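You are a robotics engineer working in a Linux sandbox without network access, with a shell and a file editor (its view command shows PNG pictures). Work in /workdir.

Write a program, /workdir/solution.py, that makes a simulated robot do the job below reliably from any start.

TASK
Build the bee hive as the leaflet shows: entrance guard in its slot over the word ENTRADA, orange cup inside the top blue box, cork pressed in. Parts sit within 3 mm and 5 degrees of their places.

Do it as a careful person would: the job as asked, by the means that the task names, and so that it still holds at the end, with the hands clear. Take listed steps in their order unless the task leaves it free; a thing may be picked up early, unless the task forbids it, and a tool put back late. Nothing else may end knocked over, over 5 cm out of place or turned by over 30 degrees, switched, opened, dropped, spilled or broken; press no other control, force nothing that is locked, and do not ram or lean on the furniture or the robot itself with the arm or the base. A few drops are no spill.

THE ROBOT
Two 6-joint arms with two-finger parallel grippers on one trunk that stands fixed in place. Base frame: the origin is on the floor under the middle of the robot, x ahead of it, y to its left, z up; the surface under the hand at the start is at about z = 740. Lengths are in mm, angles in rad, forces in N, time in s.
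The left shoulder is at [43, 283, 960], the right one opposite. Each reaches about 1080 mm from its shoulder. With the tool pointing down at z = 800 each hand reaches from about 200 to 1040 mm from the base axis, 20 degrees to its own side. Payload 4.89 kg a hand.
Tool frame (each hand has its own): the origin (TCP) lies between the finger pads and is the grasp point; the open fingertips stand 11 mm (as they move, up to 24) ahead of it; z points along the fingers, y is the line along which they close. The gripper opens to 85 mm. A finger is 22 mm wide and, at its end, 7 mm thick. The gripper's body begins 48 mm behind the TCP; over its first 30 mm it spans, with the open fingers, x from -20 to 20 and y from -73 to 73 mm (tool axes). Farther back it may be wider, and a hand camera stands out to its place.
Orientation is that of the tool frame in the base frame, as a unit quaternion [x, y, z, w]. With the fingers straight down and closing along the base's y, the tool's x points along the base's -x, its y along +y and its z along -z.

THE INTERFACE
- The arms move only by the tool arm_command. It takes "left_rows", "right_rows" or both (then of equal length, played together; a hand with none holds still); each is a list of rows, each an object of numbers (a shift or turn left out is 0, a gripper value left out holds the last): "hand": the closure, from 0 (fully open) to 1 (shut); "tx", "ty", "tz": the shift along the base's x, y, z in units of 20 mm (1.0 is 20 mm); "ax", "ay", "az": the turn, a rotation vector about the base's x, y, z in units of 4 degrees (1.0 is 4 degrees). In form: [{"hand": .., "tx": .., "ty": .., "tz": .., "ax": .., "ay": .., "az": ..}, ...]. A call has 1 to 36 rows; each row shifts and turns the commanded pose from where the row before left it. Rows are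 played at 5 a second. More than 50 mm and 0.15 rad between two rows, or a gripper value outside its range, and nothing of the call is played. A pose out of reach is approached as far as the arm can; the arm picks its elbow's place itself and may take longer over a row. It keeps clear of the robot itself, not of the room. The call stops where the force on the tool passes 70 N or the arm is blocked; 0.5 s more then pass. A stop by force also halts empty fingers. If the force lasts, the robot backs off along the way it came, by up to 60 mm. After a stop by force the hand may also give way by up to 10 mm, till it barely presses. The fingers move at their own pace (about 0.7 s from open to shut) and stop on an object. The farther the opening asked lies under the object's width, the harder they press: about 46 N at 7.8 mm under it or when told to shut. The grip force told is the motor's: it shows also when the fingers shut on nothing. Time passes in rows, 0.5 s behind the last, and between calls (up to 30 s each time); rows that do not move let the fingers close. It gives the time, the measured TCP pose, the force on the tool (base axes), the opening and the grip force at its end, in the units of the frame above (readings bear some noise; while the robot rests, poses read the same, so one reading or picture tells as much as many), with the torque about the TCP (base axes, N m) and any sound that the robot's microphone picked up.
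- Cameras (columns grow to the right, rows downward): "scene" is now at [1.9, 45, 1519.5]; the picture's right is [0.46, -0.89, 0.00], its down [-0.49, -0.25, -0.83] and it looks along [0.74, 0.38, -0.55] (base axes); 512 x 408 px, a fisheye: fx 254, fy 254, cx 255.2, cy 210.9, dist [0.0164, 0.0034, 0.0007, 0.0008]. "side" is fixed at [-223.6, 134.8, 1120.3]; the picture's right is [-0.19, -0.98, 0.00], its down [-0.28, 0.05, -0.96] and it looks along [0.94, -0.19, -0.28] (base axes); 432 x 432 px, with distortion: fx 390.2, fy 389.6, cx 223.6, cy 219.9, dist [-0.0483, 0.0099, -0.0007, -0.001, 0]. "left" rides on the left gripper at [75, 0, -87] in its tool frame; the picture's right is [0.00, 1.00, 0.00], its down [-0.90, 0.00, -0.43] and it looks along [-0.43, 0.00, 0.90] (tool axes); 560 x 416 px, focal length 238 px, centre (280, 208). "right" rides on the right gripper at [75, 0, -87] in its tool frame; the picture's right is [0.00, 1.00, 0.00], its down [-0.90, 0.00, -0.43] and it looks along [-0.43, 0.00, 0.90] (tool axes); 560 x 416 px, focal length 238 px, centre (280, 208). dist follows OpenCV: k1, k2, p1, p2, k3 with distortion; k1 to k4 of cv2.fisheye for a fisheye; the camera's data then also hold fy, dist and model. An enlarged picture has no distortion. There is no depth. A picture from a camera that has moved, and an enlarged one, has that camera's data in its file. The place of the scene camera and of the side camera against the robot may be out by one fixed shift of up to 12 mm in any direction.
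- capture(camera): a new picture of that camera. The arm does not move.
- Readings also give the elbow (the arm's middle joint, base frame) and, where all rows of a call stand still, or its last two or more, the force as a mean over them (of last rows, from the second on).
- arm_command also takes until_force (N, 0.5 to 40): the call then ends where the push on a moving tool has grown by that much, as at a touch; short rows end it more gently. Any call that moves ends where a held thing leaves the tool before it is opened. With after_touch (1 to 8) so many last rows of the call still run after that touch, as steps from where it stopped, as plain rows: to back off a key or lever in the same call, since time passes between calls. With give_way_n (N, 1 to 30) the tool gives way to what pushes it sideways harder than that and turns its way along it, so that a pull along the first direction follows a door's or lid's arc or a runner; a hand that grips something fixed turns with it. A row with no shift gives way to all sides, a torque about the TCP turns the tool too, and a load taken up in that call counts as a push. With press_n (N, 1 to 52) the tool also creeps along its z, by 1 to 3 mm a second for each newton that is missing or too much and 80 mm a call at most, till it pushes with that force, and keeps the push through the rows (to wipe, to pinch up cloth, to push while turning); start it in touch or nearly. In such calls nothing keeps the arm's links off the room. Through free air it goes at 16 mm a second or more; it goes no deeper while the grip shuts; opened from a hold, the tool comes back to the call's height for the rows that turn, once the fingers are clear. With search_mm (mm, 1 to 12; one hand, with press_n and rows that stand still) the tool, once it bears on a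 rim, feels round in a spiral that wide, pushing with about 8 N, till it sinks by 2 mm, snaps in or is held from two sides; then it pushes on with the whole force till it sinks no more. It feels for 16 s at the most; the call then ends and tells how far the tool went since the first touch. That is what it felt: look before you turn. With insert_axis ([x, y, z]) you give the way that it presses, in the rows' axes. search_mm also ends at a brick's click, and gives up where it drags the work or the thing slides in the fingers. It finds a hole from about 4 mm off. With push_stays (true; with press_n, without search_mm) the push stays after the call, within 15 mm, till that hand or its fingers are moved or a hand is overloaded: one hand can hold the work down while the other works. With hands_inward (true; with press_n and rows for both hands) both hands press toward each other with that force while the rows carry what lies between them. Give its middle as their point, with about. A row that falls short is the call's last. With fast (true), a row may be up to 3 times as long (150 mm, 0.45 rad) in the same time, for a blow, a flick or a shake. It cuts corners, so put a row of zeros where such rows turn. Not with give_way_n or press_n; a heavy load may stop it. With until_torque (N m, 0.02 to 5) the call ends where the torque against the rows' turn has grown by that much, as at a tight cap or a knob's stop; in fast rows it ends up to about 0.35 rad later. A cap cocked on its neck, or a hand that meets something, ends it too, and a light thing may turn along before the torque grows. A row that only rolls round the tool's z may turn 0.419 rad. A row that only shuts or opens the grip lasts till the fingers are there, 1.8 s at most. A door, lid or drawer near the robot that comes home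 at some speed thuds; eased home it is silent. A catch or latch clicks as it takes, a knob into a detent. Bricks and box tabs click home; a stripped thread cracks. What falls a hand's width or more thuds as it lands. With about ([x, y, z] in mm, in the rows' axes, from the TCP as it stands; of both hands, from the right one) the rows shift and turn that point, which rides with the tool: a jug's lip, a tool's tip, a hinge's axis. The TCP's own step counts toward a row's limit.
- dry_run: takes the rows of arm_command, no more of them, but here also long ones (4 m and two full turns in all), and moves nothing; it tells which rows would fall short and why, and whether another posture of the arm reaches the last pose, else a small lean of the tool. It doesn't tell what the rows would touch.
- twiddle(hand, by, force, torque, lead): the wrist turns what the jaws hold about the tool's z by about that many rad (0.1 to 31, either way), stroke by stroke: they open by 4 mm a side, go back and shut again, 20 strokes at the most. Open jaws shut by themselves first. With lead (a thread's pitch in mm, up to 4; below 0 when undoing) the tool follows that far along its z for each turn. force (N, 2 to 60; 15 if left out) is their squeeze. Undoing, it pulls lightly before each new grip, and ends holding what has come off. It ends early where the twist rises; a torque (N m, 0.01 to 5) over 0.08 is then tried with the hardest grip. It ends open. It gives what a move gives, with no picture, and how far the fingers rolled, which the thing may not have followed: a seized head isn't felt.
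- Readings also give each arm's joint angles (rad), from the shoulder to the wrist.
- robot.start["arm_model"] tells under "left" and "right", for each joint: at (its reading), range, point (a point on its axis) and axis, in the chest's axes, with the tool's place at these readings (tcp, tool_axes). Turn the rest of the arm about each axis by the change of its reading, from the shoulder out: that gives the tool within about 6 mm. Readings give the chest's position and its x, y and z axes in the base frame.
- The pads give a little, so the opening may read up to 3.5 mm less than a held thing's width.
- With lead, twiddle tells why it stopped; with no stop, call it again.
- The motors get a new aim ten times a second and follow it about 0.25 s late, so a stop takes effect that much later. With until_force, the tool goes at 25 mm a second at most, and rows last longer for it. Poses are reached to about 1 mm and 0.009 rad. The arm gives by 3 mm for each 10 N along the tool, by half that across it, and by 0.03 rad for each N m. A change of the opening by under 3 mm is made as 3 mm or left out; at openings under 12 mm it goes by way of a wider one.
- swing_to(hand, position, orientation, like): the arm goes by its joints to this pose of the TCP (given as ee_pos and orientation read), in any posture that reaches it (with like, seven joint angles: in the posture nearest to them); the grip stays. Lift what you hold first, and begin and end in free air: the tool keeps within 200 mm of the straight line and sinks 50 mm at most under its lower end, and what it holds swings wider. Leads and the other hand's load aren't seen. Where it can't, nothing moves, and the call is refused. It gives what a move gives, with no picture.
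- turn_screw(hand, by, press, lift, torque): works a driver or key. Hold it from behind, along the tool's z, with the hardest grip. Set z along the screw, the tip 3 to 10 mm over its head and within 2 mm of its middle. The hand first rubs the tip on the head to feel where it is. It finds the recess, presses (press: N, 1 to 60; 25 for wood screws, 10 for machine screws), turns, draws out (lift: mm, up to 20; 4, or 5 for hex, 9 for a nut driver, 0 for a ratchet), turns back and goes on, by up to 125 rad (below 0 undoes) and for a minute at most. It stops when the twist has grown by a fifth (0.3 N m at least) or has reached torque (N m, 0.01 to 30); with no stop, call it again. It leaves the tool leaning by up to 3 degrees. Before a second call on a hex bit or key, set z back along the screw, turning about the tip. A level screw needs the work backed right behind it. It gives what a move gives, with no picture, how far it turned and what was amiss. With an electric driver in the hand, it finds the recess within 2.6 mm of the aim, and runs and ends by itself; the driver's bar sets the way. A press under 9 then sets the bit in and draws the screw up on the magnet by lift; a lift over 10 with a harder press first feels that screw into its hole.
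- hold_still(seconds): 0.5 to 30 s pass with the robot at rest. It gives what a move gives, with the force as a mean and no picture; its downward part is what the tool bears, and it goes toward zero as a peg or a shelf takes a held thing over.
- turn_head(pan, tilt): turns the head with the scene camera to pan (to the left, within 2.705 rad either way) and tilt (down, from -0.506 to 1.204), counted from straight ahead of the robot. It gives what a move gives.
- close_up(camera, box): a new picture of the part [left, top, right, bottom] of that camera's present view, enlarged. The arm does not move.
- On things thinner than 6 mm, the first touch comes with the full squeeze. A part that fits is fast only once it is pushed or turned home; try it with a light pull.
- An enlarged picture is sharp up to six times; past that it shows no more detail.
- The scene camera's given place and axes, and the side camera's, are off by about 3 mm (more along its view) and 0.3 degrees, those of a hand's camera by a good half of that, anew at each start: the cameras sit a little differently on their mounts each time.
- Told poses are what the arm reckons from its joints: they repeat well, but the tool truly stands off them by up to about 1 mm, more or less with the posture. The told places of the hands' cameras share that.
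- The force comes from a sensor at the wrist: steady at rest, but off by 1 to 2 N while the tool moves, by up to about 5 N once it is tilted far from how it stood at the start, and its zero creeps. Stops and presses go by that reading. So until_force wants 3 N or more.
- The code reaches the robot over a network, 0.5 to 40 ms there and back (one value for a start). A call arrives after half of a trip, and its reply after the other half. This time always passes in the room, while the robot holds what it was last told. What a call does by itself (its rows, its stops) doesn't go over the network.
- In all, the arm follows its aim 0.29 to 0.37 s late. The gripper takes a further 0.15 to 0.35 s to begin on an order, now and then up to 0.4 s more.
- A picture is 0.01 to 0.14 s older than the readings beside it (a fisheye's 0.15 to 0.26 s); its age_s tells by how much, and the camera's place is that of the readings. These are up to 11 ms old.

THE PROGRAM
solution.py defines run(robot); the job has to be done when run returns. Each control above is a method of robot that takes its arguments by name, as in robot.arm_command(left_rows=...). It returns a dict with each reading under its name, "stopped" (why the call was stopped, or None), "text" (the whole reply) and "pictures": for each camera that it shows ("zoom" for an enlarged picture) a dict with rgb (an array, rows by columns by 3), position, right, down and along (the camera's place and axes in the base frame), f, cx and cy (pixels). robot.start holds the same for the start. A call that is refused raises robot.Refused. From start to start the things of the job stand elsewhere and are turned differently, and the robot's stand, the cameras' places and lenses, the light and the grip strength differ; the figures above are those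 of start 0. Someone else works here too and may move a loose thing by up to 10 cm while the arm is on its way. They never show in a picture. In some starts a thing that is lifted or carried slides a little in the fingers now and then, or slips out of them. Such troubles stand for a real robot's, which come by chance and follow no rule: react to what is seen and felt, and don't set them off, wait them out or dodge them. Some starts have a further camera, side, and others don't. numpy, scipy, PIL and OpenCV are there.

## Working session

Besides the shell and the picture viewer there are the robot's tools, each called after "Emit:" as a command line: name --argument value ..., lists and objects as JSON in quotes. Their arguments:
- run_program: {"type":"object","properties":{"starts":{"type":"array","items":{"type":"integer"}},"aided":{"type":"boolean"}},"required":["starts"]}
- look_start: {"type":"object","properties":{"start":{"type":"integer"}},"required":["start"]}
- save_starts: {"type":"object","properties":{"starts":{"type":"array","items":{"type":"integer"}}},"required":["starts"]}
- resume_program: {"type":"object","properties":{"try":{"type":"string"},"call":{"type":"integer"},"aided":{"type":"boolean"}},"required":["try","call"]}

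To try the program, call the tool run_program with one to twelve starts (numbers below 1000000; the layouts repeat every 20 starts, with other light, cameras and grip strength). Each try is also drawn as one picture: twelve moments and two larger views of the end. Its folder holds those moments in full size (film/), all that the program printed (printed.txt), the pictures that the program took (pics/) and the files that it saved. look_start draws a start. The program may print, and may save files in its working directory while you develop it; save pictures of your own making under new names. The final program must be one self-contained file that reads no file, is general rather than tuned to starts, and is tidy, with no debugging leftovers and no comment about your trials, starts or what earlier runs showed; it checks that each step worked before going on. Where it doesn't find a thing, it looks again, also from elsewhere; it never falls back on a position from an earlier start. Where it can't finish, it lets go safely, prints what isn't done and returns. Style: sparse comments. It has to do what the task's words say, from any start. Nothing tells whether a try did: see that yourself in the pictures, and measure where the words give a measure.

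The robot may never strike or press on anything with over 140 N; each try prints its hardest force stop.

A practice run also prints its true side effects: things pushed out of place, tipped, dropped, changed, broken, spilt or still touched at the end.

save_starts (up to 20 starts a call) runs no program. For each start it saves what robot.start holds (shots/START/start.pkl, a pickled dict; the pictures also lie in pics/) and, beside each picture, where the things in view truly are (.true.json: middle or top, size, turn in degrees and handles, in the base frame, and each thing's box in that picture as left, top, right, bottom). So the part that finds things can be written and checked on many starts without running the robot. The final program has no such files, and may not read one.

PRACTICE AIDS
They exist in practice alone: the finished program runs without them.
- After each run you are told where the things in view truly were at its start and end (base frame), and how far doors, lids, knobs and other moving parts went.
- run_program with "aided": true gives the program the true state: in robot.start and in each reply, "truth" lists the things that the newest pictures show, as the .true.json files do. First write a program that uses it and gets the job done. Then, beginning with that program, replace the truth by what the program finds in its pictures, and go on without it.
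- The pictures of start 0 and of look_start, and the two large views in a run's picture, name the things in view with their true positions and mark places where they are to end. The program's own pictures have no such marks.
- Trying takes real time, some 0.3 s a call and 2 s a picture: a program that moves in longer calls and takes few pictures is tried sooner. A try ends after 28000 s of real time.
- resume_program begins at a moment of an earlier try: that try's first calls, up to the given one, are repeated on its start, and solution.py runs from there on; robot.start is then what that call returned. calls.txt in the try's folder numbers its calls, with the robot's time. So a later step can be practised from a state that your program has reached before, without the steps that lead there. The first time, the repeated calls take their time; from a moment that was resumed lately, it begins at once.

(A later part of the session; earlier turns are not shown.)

```bash
cd /workdir && cat src/70_plan.py
```

```text
# ---------------------------------------------------------------- grasps

class Grasp:
    """The tool in a part's frame, given by the point between the shut fingertips."""

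    def __init__(self, tips, rotation, width, opening, squeeze, cost=0.0):
        self.pose = frame(tips) @ rotation @ frame(-Z * fingertip(width))
        self.width, self.opening, self.squeeze, self.cost = width, opening, squeeze, cost


def corner_dip(tilt):
    return 11 * abs(math.sin(math.radians(tilt)))


def wall_grasps(shape):
    for quarter, flip, tilt in itertools.product(range(4), (0, 180), (0, -12, 12, -24, 24, -36, 36, -48, 48)):
        side = turn(Z, 90 * quarter)
        tips = carry(side, (0, -(OUTER + INNER) / 2, shape.height - 25 + corner_dip(tilt)))
        yield Grasp(tips, side @ turn(Z, flip) @ DOWN @ turn(Y, tilt), OUTER - INNER, 40, 0)


def cleat_grasps():
    for x, flip, tilt in itertools.product((-44, 44), (90, -90), (0, -10, 10, -20, 20, -35, 35, -50, 50)):
        yield Grasp((x, 0, 24.5 + corner_dip(tilt)), turn(Z, flip) @ DOWN @ turn(Y, tilt), 16, 38, 0)


def round_grasps(height, past, width, squeeze):
    for yaw, tilt in itertools.product(range(0, 360, 15), (0, 15, 30, 45, 60, 90, 120, 135, 150, 180)):
        for sign in (1, -1) if 0 < tilt < 180 else (1,):
            rotation = turn(Z, yaw) @ DOWN @ turn(Y, sign * tilt)
            reach = past if tilt % 90 == 0 else past - 0.55 * corner_dip(min(tilt % 90, 45))
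            yield Grasp(height * Z + reach * rotation[:3, 2], rotation, width, width + 15, squeeze)


def lying_grasps(shape, heights, past, width, squeeze):
    """For a round part that lies close to something: near one of its ends, or from end to end."""
    for yaw, sign in itertools.product(range(0, 360, 15), (1, -1)):
        rotation = turn(Z, yaw) @ DOWN @ turn(Y, sign * 90)
        tips = past * rotation[:3, 2]
        for height in heights:
            yield Grasp(height * Z + tips, rotation, width, width + 8, squeeze, 3)
        rotation = rotation @ turn(Z, 90)
        for aside in (-4, 0, 4) if shape is CORK else (0,):
            yield Grasp(shape.middle + tips + aside * rotation[:3, 0], rotation, shape.height - 0.6,
                        shape.height + 9, shape.height - width + squeeze, 3 + abs(aside) / 4)


def guard_grasps():
    for flip, tilt in itertools.product((90, -90), (-20, -10, 0, 10, 19, 28, 38, 50)):
        yield Grasp((0, -2.5, 30.5), turn(X, -tilt) @ turn(Z, flip) @ DOWN, 40, 56, 36, 0.8 * (flip > 0))
    for flip, tilt in itertools.product((90, -90), (-32, -42)):
        yield Grasp((0, 0.3 - corner_dip(90 + tilt), 33), turn(X, -tilt) @ turn(Z, flip) @ DOWN, 40, 54, 36, 2)
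    yield from edge_grasps((70, 90, 110), (0,), 14, 3)
    for flip, roll in itertools.product((0, 180), np.arange(0, 360, 22.5)):
        rotation = turn(Y, roll) @ turn(Z, flip) @ DOWN
        yield Grasp(20 * Z - 12.5 * rotation[:3, 2], rotation, 4, 18, 0, 3)


def edge_grasps(tilts, shifts, play, cost):
    """By two edges of the guard's plate, whichever way up it is."""
    for flip, quarter, tilt, shift in itertools.product((90, -90), range(4), tilts, shifts):
        side = turn(Y, 90 * quarter)
        rotation, width = side @ turn(X, -tilt) @ turn(Z, flip) @ DOWN, 44 if quarter % 2 else 40
        yield Grasp(22 * Z + shift * side[:3, 2] + 4 * rotation[:3, 2], rotation, width, width + play, width - 4, cost)


def spout_grasps(clearance, opening, cost):
    ways = [(0, 45), (0, 60), *itertools.product(range(0, 360, 30), (0, 25))]
    for flip, (roll, tilt) in itertools.product((90, -90), ways):
        rotation = turn(Y, roll) @ turn(X, 90 - tilt) @ turn(Z, flip) @ DOWN
        dip = corner_dip(tilt)
        yield Grasp(18 * Z + carry(turn(Y, roll), (0, -2 - clearance - dip, -0.6 * dip)), rotation, 11, opening, 6, cost)


def fitting(shape, *families):
    """The grasps that keep the open gripper off the part itself."""
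    def room(grasp):
        spheres = np.vstack([pads(grasp.opening), knuckles(grasp.opening), HOUSING, CAMERA])
        return own_solids(shape).gaps(moved(grasp.pose, spheres)).min()

    return [grasp for grasp in itertools.chain(*families) if room(grasp) > 2]


GRASPS = {shape: fitting(shape, wall_grasps(shape)) for shape in (YELLOW, GREEN, BLUE)}
GRASPS.update({LID: fitting(LID, cleat_grasps()), GUARD: fitting(GUARD, guard_grasps(), spout_grasps(4.6, 21, 2)),
               CUP: fitting(CUP, round_grasps(16, 7, 36, 33)), CORK: fitting(CORK, round_grasps(18.5, 6, 24, 16))})
SPARE_GRASPS = {GUARD: fitting(GUARD, edge_grasps(range(-45, 136, 15), (0, 10, 17), 6, 5), spout_grasps(8, 17, 4)),
                CUP: fitting(CUP, lying_grasps(CUP, (3, 23), 7, 36, 33)),
                CORK: fitting(CORK, lying_grasps(CORK, (6, 12, 18.5, 25, 31), 6, 24, 16))}


# ---------------------------------------------------------------- planning

LOOSE_HEIGHT = 62.0


def body(opening, cache={}):
    """The gripper's spheres with their safety margins, and the room that each would like beyond."""
    opening = round(opening)
    if opening not in cache:
        groups = ((pads(opening), 1, 6), (knuckles(opening), 3, 14), (HOUSING, 6, 25), (CAMERA, 6, 25))
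        cache[opening] = (np.vstack([spheres + [0, 0, 0, margin] for spheres, margin, _ in groups]),
                          np.concatenate([np.full(len(spheres), wish) for spheres, _, wish in groups]))
    return cache[opening]


def laden(hand):
    """The spheres of a gripper and its load."""
    own = body(hand.opening)[0]
    return np.vstack([own, balls(carry(hand.hold, hand.load.shape.points[::2]), 3)]) if hand.load else own


def lean(pose):
    return angle_between(pose[:3, 2], -Z)


class Plan:
    def __init__(self, cost, hand, grasp, goal, drop):
        self.cost, self.hand, self.grasp, self.goal, self.drop = cost, hand, grasp, goal, drop
        self.start = self.later = None

    @property
    def total(self):
        return self.cost + 2 * self.later


class Planner:
    """Judges poses and paths of a hand among the given things."""

    def __init__(self, world, placed):
        self.level, self.solids = world.level, Solids(placed)
        self.unknown, self.inland, self.known = Solids(world.posts), world.inland, {}

    def gaps(self, spheres):
        return np.minimum(self.solids.gaps(spheres), spheres[:, 2] - spheres[:, 3] - self.level)

    @staticmethod
    def spheres(hand, angles, own):
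        pose, links = hand.arm.place(angles)
        return np.vstack([moved(pose, own), links + [0, 0, 0, 12]])

    def strain(self, hand, pose, opening):
        """How awkward a pose is; infinite where it is out of reach or touches something."""
        if lean(pose) > 62:
            return np.inf
        angles, spare = hand.arm.solve(pose)
        if spare < 3:
            return np.inf
        own, wish = body(opening)
        spheres = self.spheres(hand, angles, own)
        gaps = self.gaps(spheres)
        if gaps.min() < 0:
            return np.inf
        cramped = 1 - min(1.0, (gaps[:len(own)] / wish).min(), gaps[len(own):].min() / 40)
        unknown = max(0.0, 1 - self.unknown.gaps(spheres, 30).min() / 30)
        return (3 * cramped ** 2 + 3 * min(unknown, 2) ** 2 + 2 * max(0, 1 - spare / 60) ** 2 + (lean(pose) / 35) ** 2
                + (angles[0] / 1.2) ** 2 + (angles[5] / 3) ** 2 / 2 + max(0, 1 - (hand.arm.roll_limit - abs(angles[5])) / 0.5))

    def line(self, hand, a, b, own):
        """Gaps of each sphere at steps along a straight move, or None out of reach."""
        count = max(1, math.ceil(difference(a, b)[0] / 14))
        solved = [hand.arm.solve(between(a, b, k / count)) for k in range(count + 1)]
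        if min(spare for _, spare in solved[1:]) < 2:
            return None
        return self.gaps(np.vstack([self.spheres(hand, angles, own) for angles, _ in solved])).reshape(count + 1, -1)

    def can_move(self, hand, a, b, opening):
        gaps = self.line(hand, a, b, body(opening)[0])
        return gaps is not None and gaps.min() >= 0

    def over(self, shape, pose, tool, opening):
        """A tool pose lifted till the fingers are clear of a part and of all loose things."""
        height = max(carry(pose, shape.points)[:, 2].max() + 22, self.level + LOOSE_HEIGHT + 10)
        return shifted(tool, Z * max(0, height - carry(tool, pads(opening)[:, :3])[:, 2].min()))

    def way_out(self, hand, shape, pose, tool, opening):
        """Poses that lead the open fingers off a part and over it: straight up, or first back along the fingers."""
        part, fingers = Solids([(shape, pose)]), np.vstack([pads(opening), knuckles(opening)])
        for back in (0, 12, 24, 40):
            near = tool @ frame(-back * Z)
            over = self.over(shape, pose, near, opening)
            passed = np.vstack([moved(between(near, over, share), fingers) for share in np.linspace(0.05, 1, 20)])
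            if (part.gaps(passed, 5).min() > 1.5 and self.can_move(hand, near, over, opening)
                    and self.can_move(hand, tool, near, opening)):
                return [near] * bool(back) + [over]
        return None

    def way_in(self, hand, thing, grasp):
        key = thing.pose.tobytes(), hand, grasp
            pose = thing.pose @ grasp.pose
            way = self.way_out(hand, thing.shape, thing.pose, pose, grasp.opening)
            self.known[key] = way and [*way[::-1], pose]

    def holds(self, hands, thing):
        """The hands and grasps that have room at a thing, with their costs."""
        key = thing.pose.tobytes()
            holds = []
            for grasps in GRASPS, SPARE_GRASPS:
                if all(cost > 3 for cost, _, _ in holds):
                    holds += [(grasp.cost + self.strain(hand, thing.pose @ grasp.pose, grasp.opening), hand, grasp)
                              for hand, grasp in itertools.product(hands, grasps.get(thing.shape, ()))]
            self.known[key] = [hold for hold in holds if hold[0] < np.inf]

    def transfer(self, hands, thing, goals, most_drop=0.0):
        """The best hand, grasp and goal for moving a thing."""
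        options, known = [], {}
        for (cost, hand, grasp), goal in itertools.product(self.holds(hands, thing), goals):
            pose = goal @ grasp.pose
            key = hand, grasp.opening, np.rint(pose[:3] * [50, 50, 50, 2] + 0.01).astype(int).tobytes()
            if key not in known:
                known[key] = self.release(hand, pose, grasp, most_drop)
            if known[key][0] < np.inf:
                options.append(Plan(cost + known[key][0], hand, grasp, goal, known[key][1]))
        for plan in sorted(options, key=lambda p: p.cost)[:200]:
            end = shifted(plan.goal, plan.drop * Z)
            way = self.way_in(plan.hand, thing, plan.grasp)
            if way and self.way_out(plan.hand, thing.shape, end, end @ plan.grasp.pose, plan.grasp.opening):
                plan.start = way[0]
                return plan
        return None

    def release(self, hand, pose, grasp, most_drop):
        """The lowest height over a pose, up to most_drop, at which the hand has room, with its strain."""
        if not most_drop:
            return self.strain(hand, pose, grasp.opening), 0.0
        strain = self.strain(hand, shifted(pose, (most_drop + 4) * Z), grasp.opening)
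        for drop in np.arange(0, most_drop + 0.1) if strain < np.inf else ():
            if all(self.strain(hand, shifted(pose, drop * Z), w) < np.inf for w in (grasp.width, grasp.opening)):
                return strain + (drop / 16) ** 2, drop
        return np.inf, 0.0

    def drags(self, thing):
        """Shifts along which a part could slide into the open, the best first."""
        shape, found = thing.shape, []
        tight = min(self.solids.room_for(shape, shifted(thing.pose, 3 * Z)), 0.5) - 1
        for yaw in range(0, 360, 15):
            for distance in range(8, 90, 8):
                shift = distance * turn(Z, yaw)[:3, 0]
                pose = shifted(thing.pose, shift + 3 * Z)
                if (self.solids.room_for(shape, pose) < tight or self.inland(pose[:3, 3]) < 50
                        or self.solids.sink(carry(pose, shape.points), self.level).min() > 28):
                    break
                rolling = np.linalg.norm(np.cross(pose[:3, 2], shift)) * (shape.round and abs(pose[2, 2]) < 0.7)
                room = self.solids.gaps(balls(thing.middle + shift + np.outer((15, 40), Z), 0), 55).sum()
                found.append((distance / 5 + 2 * max(0, rolling - 14) - room, shift))
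        return [shift for _, shift in sorted(found, key=lambda f: f[0]) if np.linalg.norm(shift) > 15]

    def drag(self, hands, thing):
        """A hand, its pose with the shut fingertips on top of a part, and a shift that draws the part along."""
        sky = (thing.middle + 50 * Z)[None]
        top = sky[0] - Z * Solids([(thing.shape, thing.pose)]).sink(sky, self.level)[0]
        touches = []
        for hand, yaw, tilt, roll in itertools.product(hands, range(0, 360, 30), (0, 12, 24, 36), range(0, 360, 90)):
            rotation = turn(Z, yaw) @ turn(Y, -tilt) @ turn(Z, roll) @ DOWN
            tip = np.r_[np.sign(rotation[2, :2].round(3)) * (-9, -5), fingertip(0)]
            pose = frame(top) @ rotation @ frame(-tip)
            touches.append((self.strain(hand, shifted(pose, 3 * Z), 0), hand, pose))
        touches = [touch for touch in sorted(touches, key=lambda t: t[0])[:20] if touch[0] < np.inf]
        for shift, (_, hand, pose) in itertools.product(self.drags(thing)[:30], touches):
            low, high = shifted(pose, 3 * Z), self.over(thing.shape, thing.pose, pose, 0)
            corners = high, low, shifted(low, shift), shifted(high, shift)
            if all(self.can_move(hand, a, b, 0) for a, b in zip(corners, corners[1:])):
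                return hand, pose, shift
        return None

    def exits(self, hand, pose, own):
        """Poses over this one that a straight move reaches, with the way's length."""
        inward = unit((hand.arm.root - pose[:3, 3]) * [1, 1, 0])
        found = [(0.0, pose)]
        for rise in (25, 55, 100, 160, 230, 310):
            for pull in (0, 0.25 * rise, 0.6 * rise, 1.2 * rise):
                via = shifted(pose, rise * Z + pull * inward)
                gaps = self.line(hand, pose, via, own)
                if gaps is not None and (gaps >= np.minimum(gaps[0] - 1.5, 0)).all():
                    found.append((rise + pull, via))
                    break
        return found

    def route(self, hand, goal):
        """Legs of a free path, each a list of poses; high enough to pass over any loose part."""
        own, start = laden(hand), hand.pose
        pairs = sorted(itertools.product(self.exits(hand, start, own), self.exits(hand, goal, own)),
                       key=lambda pair: pair[0][0] + pair[1][0])
        for wary, room in ((True, 14), (True, 4), (False, 4)):
            for (out, a), (back, b) in pairs:
                first, last = hand.arm.solve(a)[0], hand.arm.solve(b)[0]
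                count = max(1, math.ceil(np.abs((last - first) * [1000, 900, 700, 350, 350, 150]).max() / 20))
                path = np.linspace(first, last, count + 1)
                if all(self.is_free(hand, path[k::4], own, room, wary) for k in range(min(4, len(path)))):
                    sweep = [hand.arm.place(angles)[0] for angles in path[2:-1:2]] + [b]
                    return [[a]] * bool(out) + [sweep] + [[goal]] * bool(back)
        return None

    def beside(self, hand, goal):
        """Poses that lead from low beside a high goal up and across to it."""
        own, shape, ways = laden(hand), hand.load.shape, [(np.inf, [goal])]
        sink = moved(goal, own)[:, 2].min() - self.level - LOOSE_HEIGHT - 10
        for yaw, distance in itertools.product(range(0, 360, 30), range(90, 220, 30)) if sink > 30 else ():
            high = shifted(goal, distance * turn(Z, yaw)[:3, 0])
            low = shifted(high, -sink * Z)
            up = self.line(hand, high, low, own)
            if up is not None and up.min() > 12 and self.unknown.gaps(moved(low, own)).min() > 5:
                across = self.line(hand, goal, high, own)
                if across is not None and across.min() > 4:
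                    under = np.r_[carry(low @ hand.hold, shape.middle)[:2], self.level + 20]
                    hazard = 4 * max(0, (270 if shape.round else 150) - self.inland(under))
                    hazard -= 2 * self.solids.gaps(balls(under, shape.radius), 20)[0]
                    ways.append((2 * distance + hazard + difference(hand.pose, low)[0], [low, high, goal]))
        return min(ways, key=lambda way: way[0])[1]

    def is_free(self, hand, path, own, room, wary):
        spheres = np.vstack([self.spheres(hand, angles, own) for angles in path])
        return ((spheres[:, 2] - spheres[:, 3]).min() > self.level + LOOSE_HEIGHT - 2
                and self.solids.gaps(spheres, room + 1).min() > room
                and not (wary and self.unknown.gaps(spheres, room + 1).min() < room))

    def vantages(self, hands, thing, others, rotations=None, distances=(1.0,)):
        """Poses from which a hand camera sees a thing well, the best first."""
        reach = 60 + 0.8 * thing.shape.radius
        found = []
        for hand in hands:
            spots = [(35, 0, reach * distance) for distance in distances]
            if hand.load:
                spots = itertools.product((20, 65, 110), (0, -70, 70, -130, 130), (reach * 0.75, reach * 1.1, reach * 1.5))
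            turns = rotations or [turn(Z, yaw) @ turn(Y, -tilt) @ DOWN
                                  for yaw in range(0, 360, 30) for tilt in (0, 20, 40)]
            for rotation, spot in itertools.product(turns, spots):
                pose = frame(thing.middle) @ frame(rotation=rotation[:3, :3]) @ frame(-np.array(spot))
                strain = self.strain(hand, pose, hand.opening)
                solids = Solids(others + ([(hand.load.shape, pose @ hand.hold)] if hand.load else []))
                if strain == np.inf or (hand.load and self.gaps(balls(
                        carry(pose @ hand.hold, hand.load.shape.points), 20)).min() < 0):
                    continue
                view = hand.preview(pose)
                in_sight = view.edges(thing.shape, thing.pose, solids)[4]
                distance = np.linalg.norm(view.eye - thing.middle)
                turned = difference(pose, rotations[0])[1] if rotations else 0
                found.append((0.5 * strain + 6 * (1 - in_sight) + distance / 100 + turned / 30, hand, pose))
        return [(hand, pose) for _, hand, pose in sorted(found, key=lambda f: f[0])]
```

```bash
cd /workdir && sed -n 1,360p src/80_job.py
```

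```text
# ---------------------------------------------------------------- the job

EASY, TRIES = 3.5, 8
HELD_SLACK = np.array([5, 0.6, 5, 1.5, 6, 1.5])
NUDGES = ((0, 0), (0, 0.9), (1.1, 0), (-1.1, 0), (0, -1.1), (0, 1.9), (1.6, 1.6), (-1.6, 1.6), (-1.6, -1.6), (1.6, -1.6))


class Step:
    """A part, the thing that takes it, its place there, and how far over that place it is last measured."""

    def __init__(self, thing, parent, place, over, most_drop=0.0):
        self.thing, self.parent, self.place = thing, parent, frame(place)
        self.over, self.most_drop, self.tries, self.put_aside = over, most_drop, 0, False


def misfit(shape, pose, goal):
    """How far a part is from a place, in mm and in degrees, whichever of its twins is nearest."""
    distance = np.linalg.norm(carry(pose, shape.middle) - carry(goal, shape.middle))
    if shape.round:
        return distance, angle_between(pose[:3, 2], goal[:3, 2])
    return distance, min(difference(pose, goal @ twin)[1] for twin in shape.twins)


class Job:
    def __init__(self, robot):
        self.robot, self.readings = robot, dict(robot.start)
        self.hands = [Hand(robot, self.readings, name) for name in HANDS]
        self.world, self.brown, self.current, self.doubtful = World(), {}, None, []
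        self.base = self.world.one(BASE)
        yellow, green, lid = (self.world.one(shape) for shape in (YELLOW, GREEN, LID))
        blue, top_blue = self.world.all(BLUE)
        self.steps = [Step(yellow, self.base, (0, 0, 24), 13),
                      Step(self.world.one(GUARD), yellow, (0, -64.6, 12), 46, 18),
                      Step(green, yellow, (0, 0.6, 45), 14),
                      Step(blue, green, (0, 0, 45), 13),
                      Step(top_blue, blue, (0, 0, 35), 13),
                      Step(self.world.one(CUP), top_blue, (0, 0, 5), 13),
                      Step(lid, top_blue, (0, 0, 35), 13),
                      Step(self.world.one(CORK), lid, (0, 0, 13), 15)]

    # ------------------------------------------------------------ moving

    def planner(self, *without):
        return Planner(self.world, self.world.placed(*without) + self.doubtful)

    def travel(self, hand, goal):
        for other in self.hands:
            if other is not hand and goal is not hand.park:
                self.park(other)
        legs = self.planner(hand.load).route(hand, goal)
        if legs is None:
            raise Trouble("no free path")
        if not all(hand.follow(leg) for leg in legs):
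            raise Trouble("stopped on the way")
        if difference(hand.pose, goal)[0] > 6:
            raise Trouble("the hand fell short")

    def bring(self, hand, goal):
        """Carries the load low over the table, and lifts it only beside the hive."""
        way = self.planner(hand.load).beside(hand, goal)
        self.travel(hand, way[0])
        if not hand.follow(way[1:]):
            raise Trouble("stopped on the way")

    def park(self, hand):
        if difference(hand.pose, hand.park)[0] > 10:
            self.travel(hand, hand.park)

    def visit(self, vantages):
        """Goes to the first of some vantages that a path leads to."""
        for hand, pose in vantages[:8]:
            if self.planner(hand.load).route(hand, pose) is not None:
                self.travel(hand, pose)
                return hand
        raise Trouble("no place to look from")

    # ------------------------------------------------------------ seeing

    def balanced(self, camera, view):
        if camera not in self.brown:
            self.brown[camera] = view.table_colour(self.world.centre)
        return view.balance(self.brown[camera])

    def look(self, hand, point=None, radius=None):
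        return self.balanced(hand.name, hand.look(point, radius))

    def head_views(self, pans, tilt):
        views = []
        for pan in pans:
            self.readings.update(self.robot.turn_head(pan=pan, tilt=tilt))
            picture = self.robot.close_up(camera="scene", box=[166, 121, 346, 301])["pictures"]["zoom"]
            correction = frame(camera_pose(picture)[:3, :3].T @ self.world.head_error)
            views.append(self.balanced("scene", View(picture, correction)))
        return views

    def survey(self, things):
        for hand in self.hands:
            self.park(hand)
        views = []
        for pans, tilt in (((0, 0.42, -0.42), 0.78), ((0.2, 0.75, -0.2, -0.75), 0.9)):
            views += self.head_views(pans, tilt)
            for thing in things:
                if thing.pose is None:
                    self.world.find(thing, views)
            if all(thing.pose is not None for thing in things):
                break
        return views

    def sightings(self, view, thing, span, guess=None):
        """Fits of a loose thing in a picture, round its place or round a guess, the best first."""
        shape, others, level = thing.shape, self.world.solids(thing), self.world.level
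        fits = [best_reading(view, refine(view, shape, pose, others, self.world.slack(shape, pose), reach), others)
                for pose, reach in ([(thing.pose, 12)] if guess is None else [(thing.pose, 4), (guess, 4)])]
        distance, angle = misfit(shape, fits[0].pose, thing.pose)
        fits[0].expected = not thing.lost and distance < 3 and angle < 8
        if guess is not None or not fits[0].certain:
            middle = carry(thing.pose if guess is None else guess, shape.middle)
            fits += search(view, shape, others, level, middle, span)
            if thing.fallen and not any(fit.certain for fit in fits):
                fits += search(view, shape, others, level, middle, span, fallen=True)
        for fit in fits if shape.small else ():
            fit.possible &= is_borne(shape, fit.pose, others, level, 8)
        fits.sort(key=lambda f: -f.merit)
        trace("spot", shape.name, fits[0], thing.pose, view=view)  #D
        return fits

    def accept(self, view, thing, fit):
        thing.front_seen = fit.rails > 5 or (thing.front_seen and difference(thing.pose, fit.pose)[1] < 30)
        slack = self.world.slack(thing.shape, fit.pose)
        thing.pose = refine(view, thing.shape, fit.pose, self.world.solids(thing), slack, 2).pose
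        if thing.shape.small:
            self.world.posts = [(shape, pose) for shape, pose in self.world.posts if difference(pose, thing.pose)[0] > 50]

    def examine(self, hand, thing, span):
        """Finds a thing in a wide picture; a small one is then told for certain in an enlarged one."""
        wide, tried = self.look(hand), []
        if thing.fallen:
            self.review(wide, thing)
        for fit in self.sightings(wide, thing, span):
            view, middle = wide, carry(fit.pose, thing.shape.middle)
            if thing.shape.small:
                if len(tried) > 2 or not wide.in_frame(middle) or any(np.linalg.norm(middle - spot) < 20 for spot in tried):
                    continue
                tried.append(middle)
                view = self.look(hand, middle, 65)
                fit = self.sightings(view, thing, 0, fit.pose)[0]
            if fit.sure:
                self.accept(view, thing, fit)
                thing.lost = False
                self.review(wide, thing)
                return True
        thing.lost = True
        return False

    def review(self, view, *without):
        """Keeps up with the other loose things that a picture shows."""
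        for thing in self.world.things:
            if thing.placed or thing.shape in (BASE, LEAFLET) or thing in without or thing.pose is None:
                continue
            in_sight = view.edges(thing.shape, thing.pose, self.world.solids(thing))[4]
            if in_sight > 0.8 and view.scale(thing.middle) > 0.65:
                fit = self.sightings(view, thing, 120)[0]
                moved_off = np.linalg.norm(carry(fit.pose, thing.shape.middle) - thing.middle) > 10
                if fit.certain and (moved_off or not thing.shape.small):
                    self.accept(view, thing, fit)
                    thing.lost = thing.shape.small

    def measure_fixed(self, view, thing, reach=5):
        fit = refine(view, thing.shape, thing.pose, self.world.solids(thing), np.array([4, 4, 1.5, 0.15, 0.15, 3]), reach)
        trace("fixed", thing.shape.name, fit, thing.pose, view=view)  #D
        if fit.sure or fit.crisp:
            thing.pose = fit.pose
        return fit.sure or fit.crisp

    def measure_parent(self, step, plan):
        """Measures what takes a part with the hand that will bring it, held much as it will be then."""
        hand, parent = plan.hand, step.parent
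        turns = [plan.goal @ plan.grasp.pose @ turn(X, a) @ turn(Y, b) for a, b in itertools.product((0, -18, 18), repeat=2)]
        self.visit(self.planner().vantages([hand], parent, self.world.placed(parent), turns, (0.6, 0.9)))
        if not self.measure_fixed(self.look(hand, parent.middle, 115), parent, 8):
            parent.placed, parent.lost = False, True
            raise Trouble(f"the {parent.shape.name} is not where it was")
        parent.seen_by = hand

    def calibrate(self, hand):
        """Finds how a hand's camera sits on its mount, from several views of the base."""
        planner, others, seen = self.planner(), self.world.placed(self.base), []
        ahead = heading(self.base.middle - hand.arm.root)
        for yaw, distance in ((0, 1.8), (0, 0.8), (-75, 0.8), (75, 0.8)):
            turns = [turn(Z, ahead + yaw + more) @ turn(Y, -tilt) @ turn(X, side) @ DOWN
                     for more in (0, -15, 15) for tilt, side in ((0, 0), (15, 0), (0, 15), (0, -15))]
            vantages = planner.vantages([hand], self.base, others, turns, (distance,))
            if vantages:
                self.visit(vantages)
                view = self.look(hand, self.base.middle, 125) if seen else self.look(hand)
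                fit = Fit(view, BASE, frame(self.base.pose[:3, 3]) @ turn(Z, heading(self.base.pose[:3, 0])), Solids(others))
                if not seen:
                    fit = match_near(view, BASE, np.r_[self.base.pose[:2, 3], self.world.level], Solids(others), 40, rise=3) or fit
                fit = refine(view, BASE, fit.pose, Solids(others), np.array([5, 5, 5, 0.05, 0.05, 2]), 6)
                trace("calibrate", hand.name, fit, self.base.pose, view=view)  #D
                if fit.sure:
                    seen.append((view.pose, inverse(view.pose) @ fit.pose))
                    self.world.move_base(fit.pose)
        if not seen:
            raise Trouble("the base is not where it seemed to be")

        def unpack(v):
            return frame(v[:3], spin(v[3:6])), frame(v[6:9]) @ turn(Z, v[9])

        def residuals(v):
            correction, base = unpack(v)
            errors = [inverse(base) @ camera @ correction @ found for camera, found in seen]
            return np.concatenate([np.r_[e[:3, 3] / 0.35, turn_vector(e[:3, :3]) / (0.01, 0.01, 0.003)] for e in errors]
                                  + [v[:3] / (1.5, 1.5, 2.5), v[3:6] / 0.003, [(v[8] - self.world.level) / 0.5]])

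        guess = np.r_[np.zeros(6), self.base.pose[:3, 3], heading(self.base.pose[:3, 0])]
        answer = least_squares(residuals, guess)
        hand.correction, base = unpack(answer.x)
        trace("camera", hand.name, answer.x[:3], np.degrees(answer.x[3:6]), answer.x[6:], "cost", answer.cost)  #D
        self.world.move_base(base)
        self.base.seen_by, hand.base = hand, base

    def seek(self, thing):
        """Looks for a thing that is not where it was thought to be, and keeps clear of that place meanwhile."""
        last = thing.pose
        self.doubtful = [] if last is None else [(thing.shape, last)]
        try:
            thing.lost = not self.look_for(thing)
        finally:
            self.doubtful = []
            if thing.lost:
                thing.pose = last
        if thing.lost:
            raise Trouble("it is nowhere to be seen")

    def look_for(self, thing):
        """Looks nearby, then from the head, then all over the table."""
        if thing.pose is not None and self.look_round(thing, 3):
            return True
        thing.not_at, thing.lost = [], True
        for _ in range(3):
            thing.pose = None
            self.survey([thing])
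            if thing.pose is not None:
                thing.not_at.append(thing.pose[:3, 3])
                if self.look_round(thing, 2):
                    return True
            thing.fallen = True
        for across, along in itertools.product((0, 230, -230, 430, -430), (-110, 110)):
            thing.pose = frame(carry(self.base.pose, (across, along, 0)))
            if self.look_round(thing, 1):
                return True
        return False

    def look_round(self, thing, count):
        distance = 210 / (60 + 0.8 * thing.shape.radius)
        vantages = self.planner(thing).vantages(self.hands, thing, self.world.placed(thing), distances=(distance,))
        for _ in range(count):
            try:
                hand = self.visit(vantages)
            except Trouble:
                return False
            if self.examine(hand, thing, 200) and (thing.front_seen or thing.shape is not YELLOW):
                return True
            vantages = [(h, pose) for h, pose in vantages if angle_between(pose[:3, 0], hand.pose[:3, 0]) > 70]
        return False

    def measure_held(self, hand):
        """Measures how the load sits in the fingers; gives the picture."""
        thing, shape = hand.load, hand.load.shape
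        if not hand.grips(hand.width):
            raise Trouble("it has left the fingers")
        view = self.look(hand, carry(hand.pose @ hand.hold, shape.middle), max(60, 1.2 * shape.radius))
        others, axes = self.world.solids(thing), view.tool[:3, :3]
        fit = refine(view, shape, thing.pose, others, HELD_SLACK, 4, axes)
        if not fit.crisp:
            pivot = frame(Z * (fingertip(hand.width) - 7))
            starts = [view.tool @ frame((x, 0, z)) @ pivot @ turn(Y, angle) @ inverse(pivot) @ hand.hold
                      for x in (-6, 0, 6) for z in (0, 6) for angle in (-30, -15, 0, 15, 30)]
            fits = [refine(view, shape, start, others, HELD_SLACK, 7, axes) for start in starts]
            fit = max([fit] + fits, key=lambda f: f.evidence + 3 * (f is fit))
        trace("held", shape.name, fit, thing.pose, view=view, axes=axes)  #D
        if fit.edge < 0.6:
            raise Trouble("it cannot be made out in the fingers")
        thing.pose, hand.hold = fit.pose, inverse(view.tool) @ fit.pose
        return view

    # ------------------------------------------------------------ choosing

    def ideal(self, step, base):
        """A part's place if everything under it sat exactly in the middle."""
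        below = next((s for s in self.steps if s.thing is step.parent), None)
        return (self.ideal(below, base) if below else base) @ frame(step.place[:3, 3] * [1, step.thing.shape is GUARD, 1])

    def goal(self, step):
        if not step.parent.placed and step.parent is not self.base:
            return self.ideal(step, self.base.pose)
        parent = min((step.parent.pose @ twin for twin in step.parent.shape.twins),
                     key=lambda pose: difference(pose, self.base.pose)[1])
        goal = parent @ step.place
        if step.thing.shape in (BLUE, LID):
            off = inverse(goal) @ self.ideal(step, step.parent.seen_by.base)
            goal = goal @ frame(np.clip(off[:3, 3], -0.8, 0.8) * [1, 1, 0]) @ turn(Z, np.clip(heading(off[:3, 0]), -0.6, 0.6))
        return goal

    def plan_step(self, step, planner):
        goals = [self.goal(step) @ twin for twin in step.thing.shape.twins]
        return planner.transfer(self.hands, step.thing, goals, step.most_drop)

    def planner_at(self, step):
        """A planner for the room as it will be when a step's turn comes."""
        before = [s for s in self.steps[:self.steps.index(step)] if not s.thing.placed]
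        return Planner(self.world, self.world.placed(step.thing, *[s.thing for s in before])
                       + [(s.thing.shape, self.ideal(s, self.base.pose)) for s in before])

    def free_spots(self, thing, hand):
        """Places on the table with room round them and in easy reach, the best first."""
        ground, radius = self.world.ground, thing.shape.radius
        room = self.world.solids(thing).gaps(balls(ground + 10 * Z, radius), 80)
        hive = np.linalg.norm(ground - self.base.pose[:3, 3], axis=1)
        inland = np.array([self.world.inland(point) for point in ground])
        reach = np.linalg.norm((ground - hand.arm.root)[:, :2], axis=1)
        cost = -room / 25 + np.abs(reach - 600) / 150 + np.maximum(0, 220 - hive) / 40 + np.maximum(0, hive - 350) / 100
        cost += np.maximum(0, 130 - inland) / 50 + np.linalg.norm(ground - thing.middle, axis=1) / 600
        spots = []
        for k in np.argsort(cost):
            if room[k] > 12 and hive[k] < 520 and all(np.linalg.norm(ground[k] - spot) > 75 for spot in spots):
                spots.append(ground[k])
        return spots[:12]

    def plan_staging(self, step, rest):
        """A move to a free spot of the table, and a way of resting there, from which the step is easier."""
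        thing, shape, start = step.thing, step.thing.shape, step.thing.pose
        now, then, plans = self.planner(thing), self.planner_at(step), []

        def poses(spot, rest):
            yaws = [0] if shape.round and rest is shape.rests[0] else range(0, 360, 30)
            return [frame(spot) @ turn(Z, yaw) @ rest for yaw in yaws]

        def later_cost(spot):
            direct = self.plan_step(step, then)
            cost = direct.cost if direct else np.inf
            if cost > EASY and rest is not shape.rests[0]:
                again = now.transfer(self.hands, thing, poses(spot, shape.rests[0]))
                cost = min(cost, again.cost + 1 if again else np.inf)
            return cost

        holds = now.holds(self.hands, thing)
        for count, spot in enumerate(self.free_spots(thing, min(holds, key=lambda h: h[0])[1]) if holds else ()):
            for staged in poses(spot, rest):
                plan = now.transfer(self.hands, thing, [staged @ twin for twin in shape.twins])
                if plan:
                    thing.pose = staged
                    plan.later, thing.pose = later_cost(spot), start
                    plans.append(plan)
            if any(plan.total < 3.5 + 1.5 * count for plan in plans) or (count > 5 and not plans):
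                break
        return min((plan for plan in plans if plan.later < np.inf), key=lambda plan: plan.total, default=None)
```

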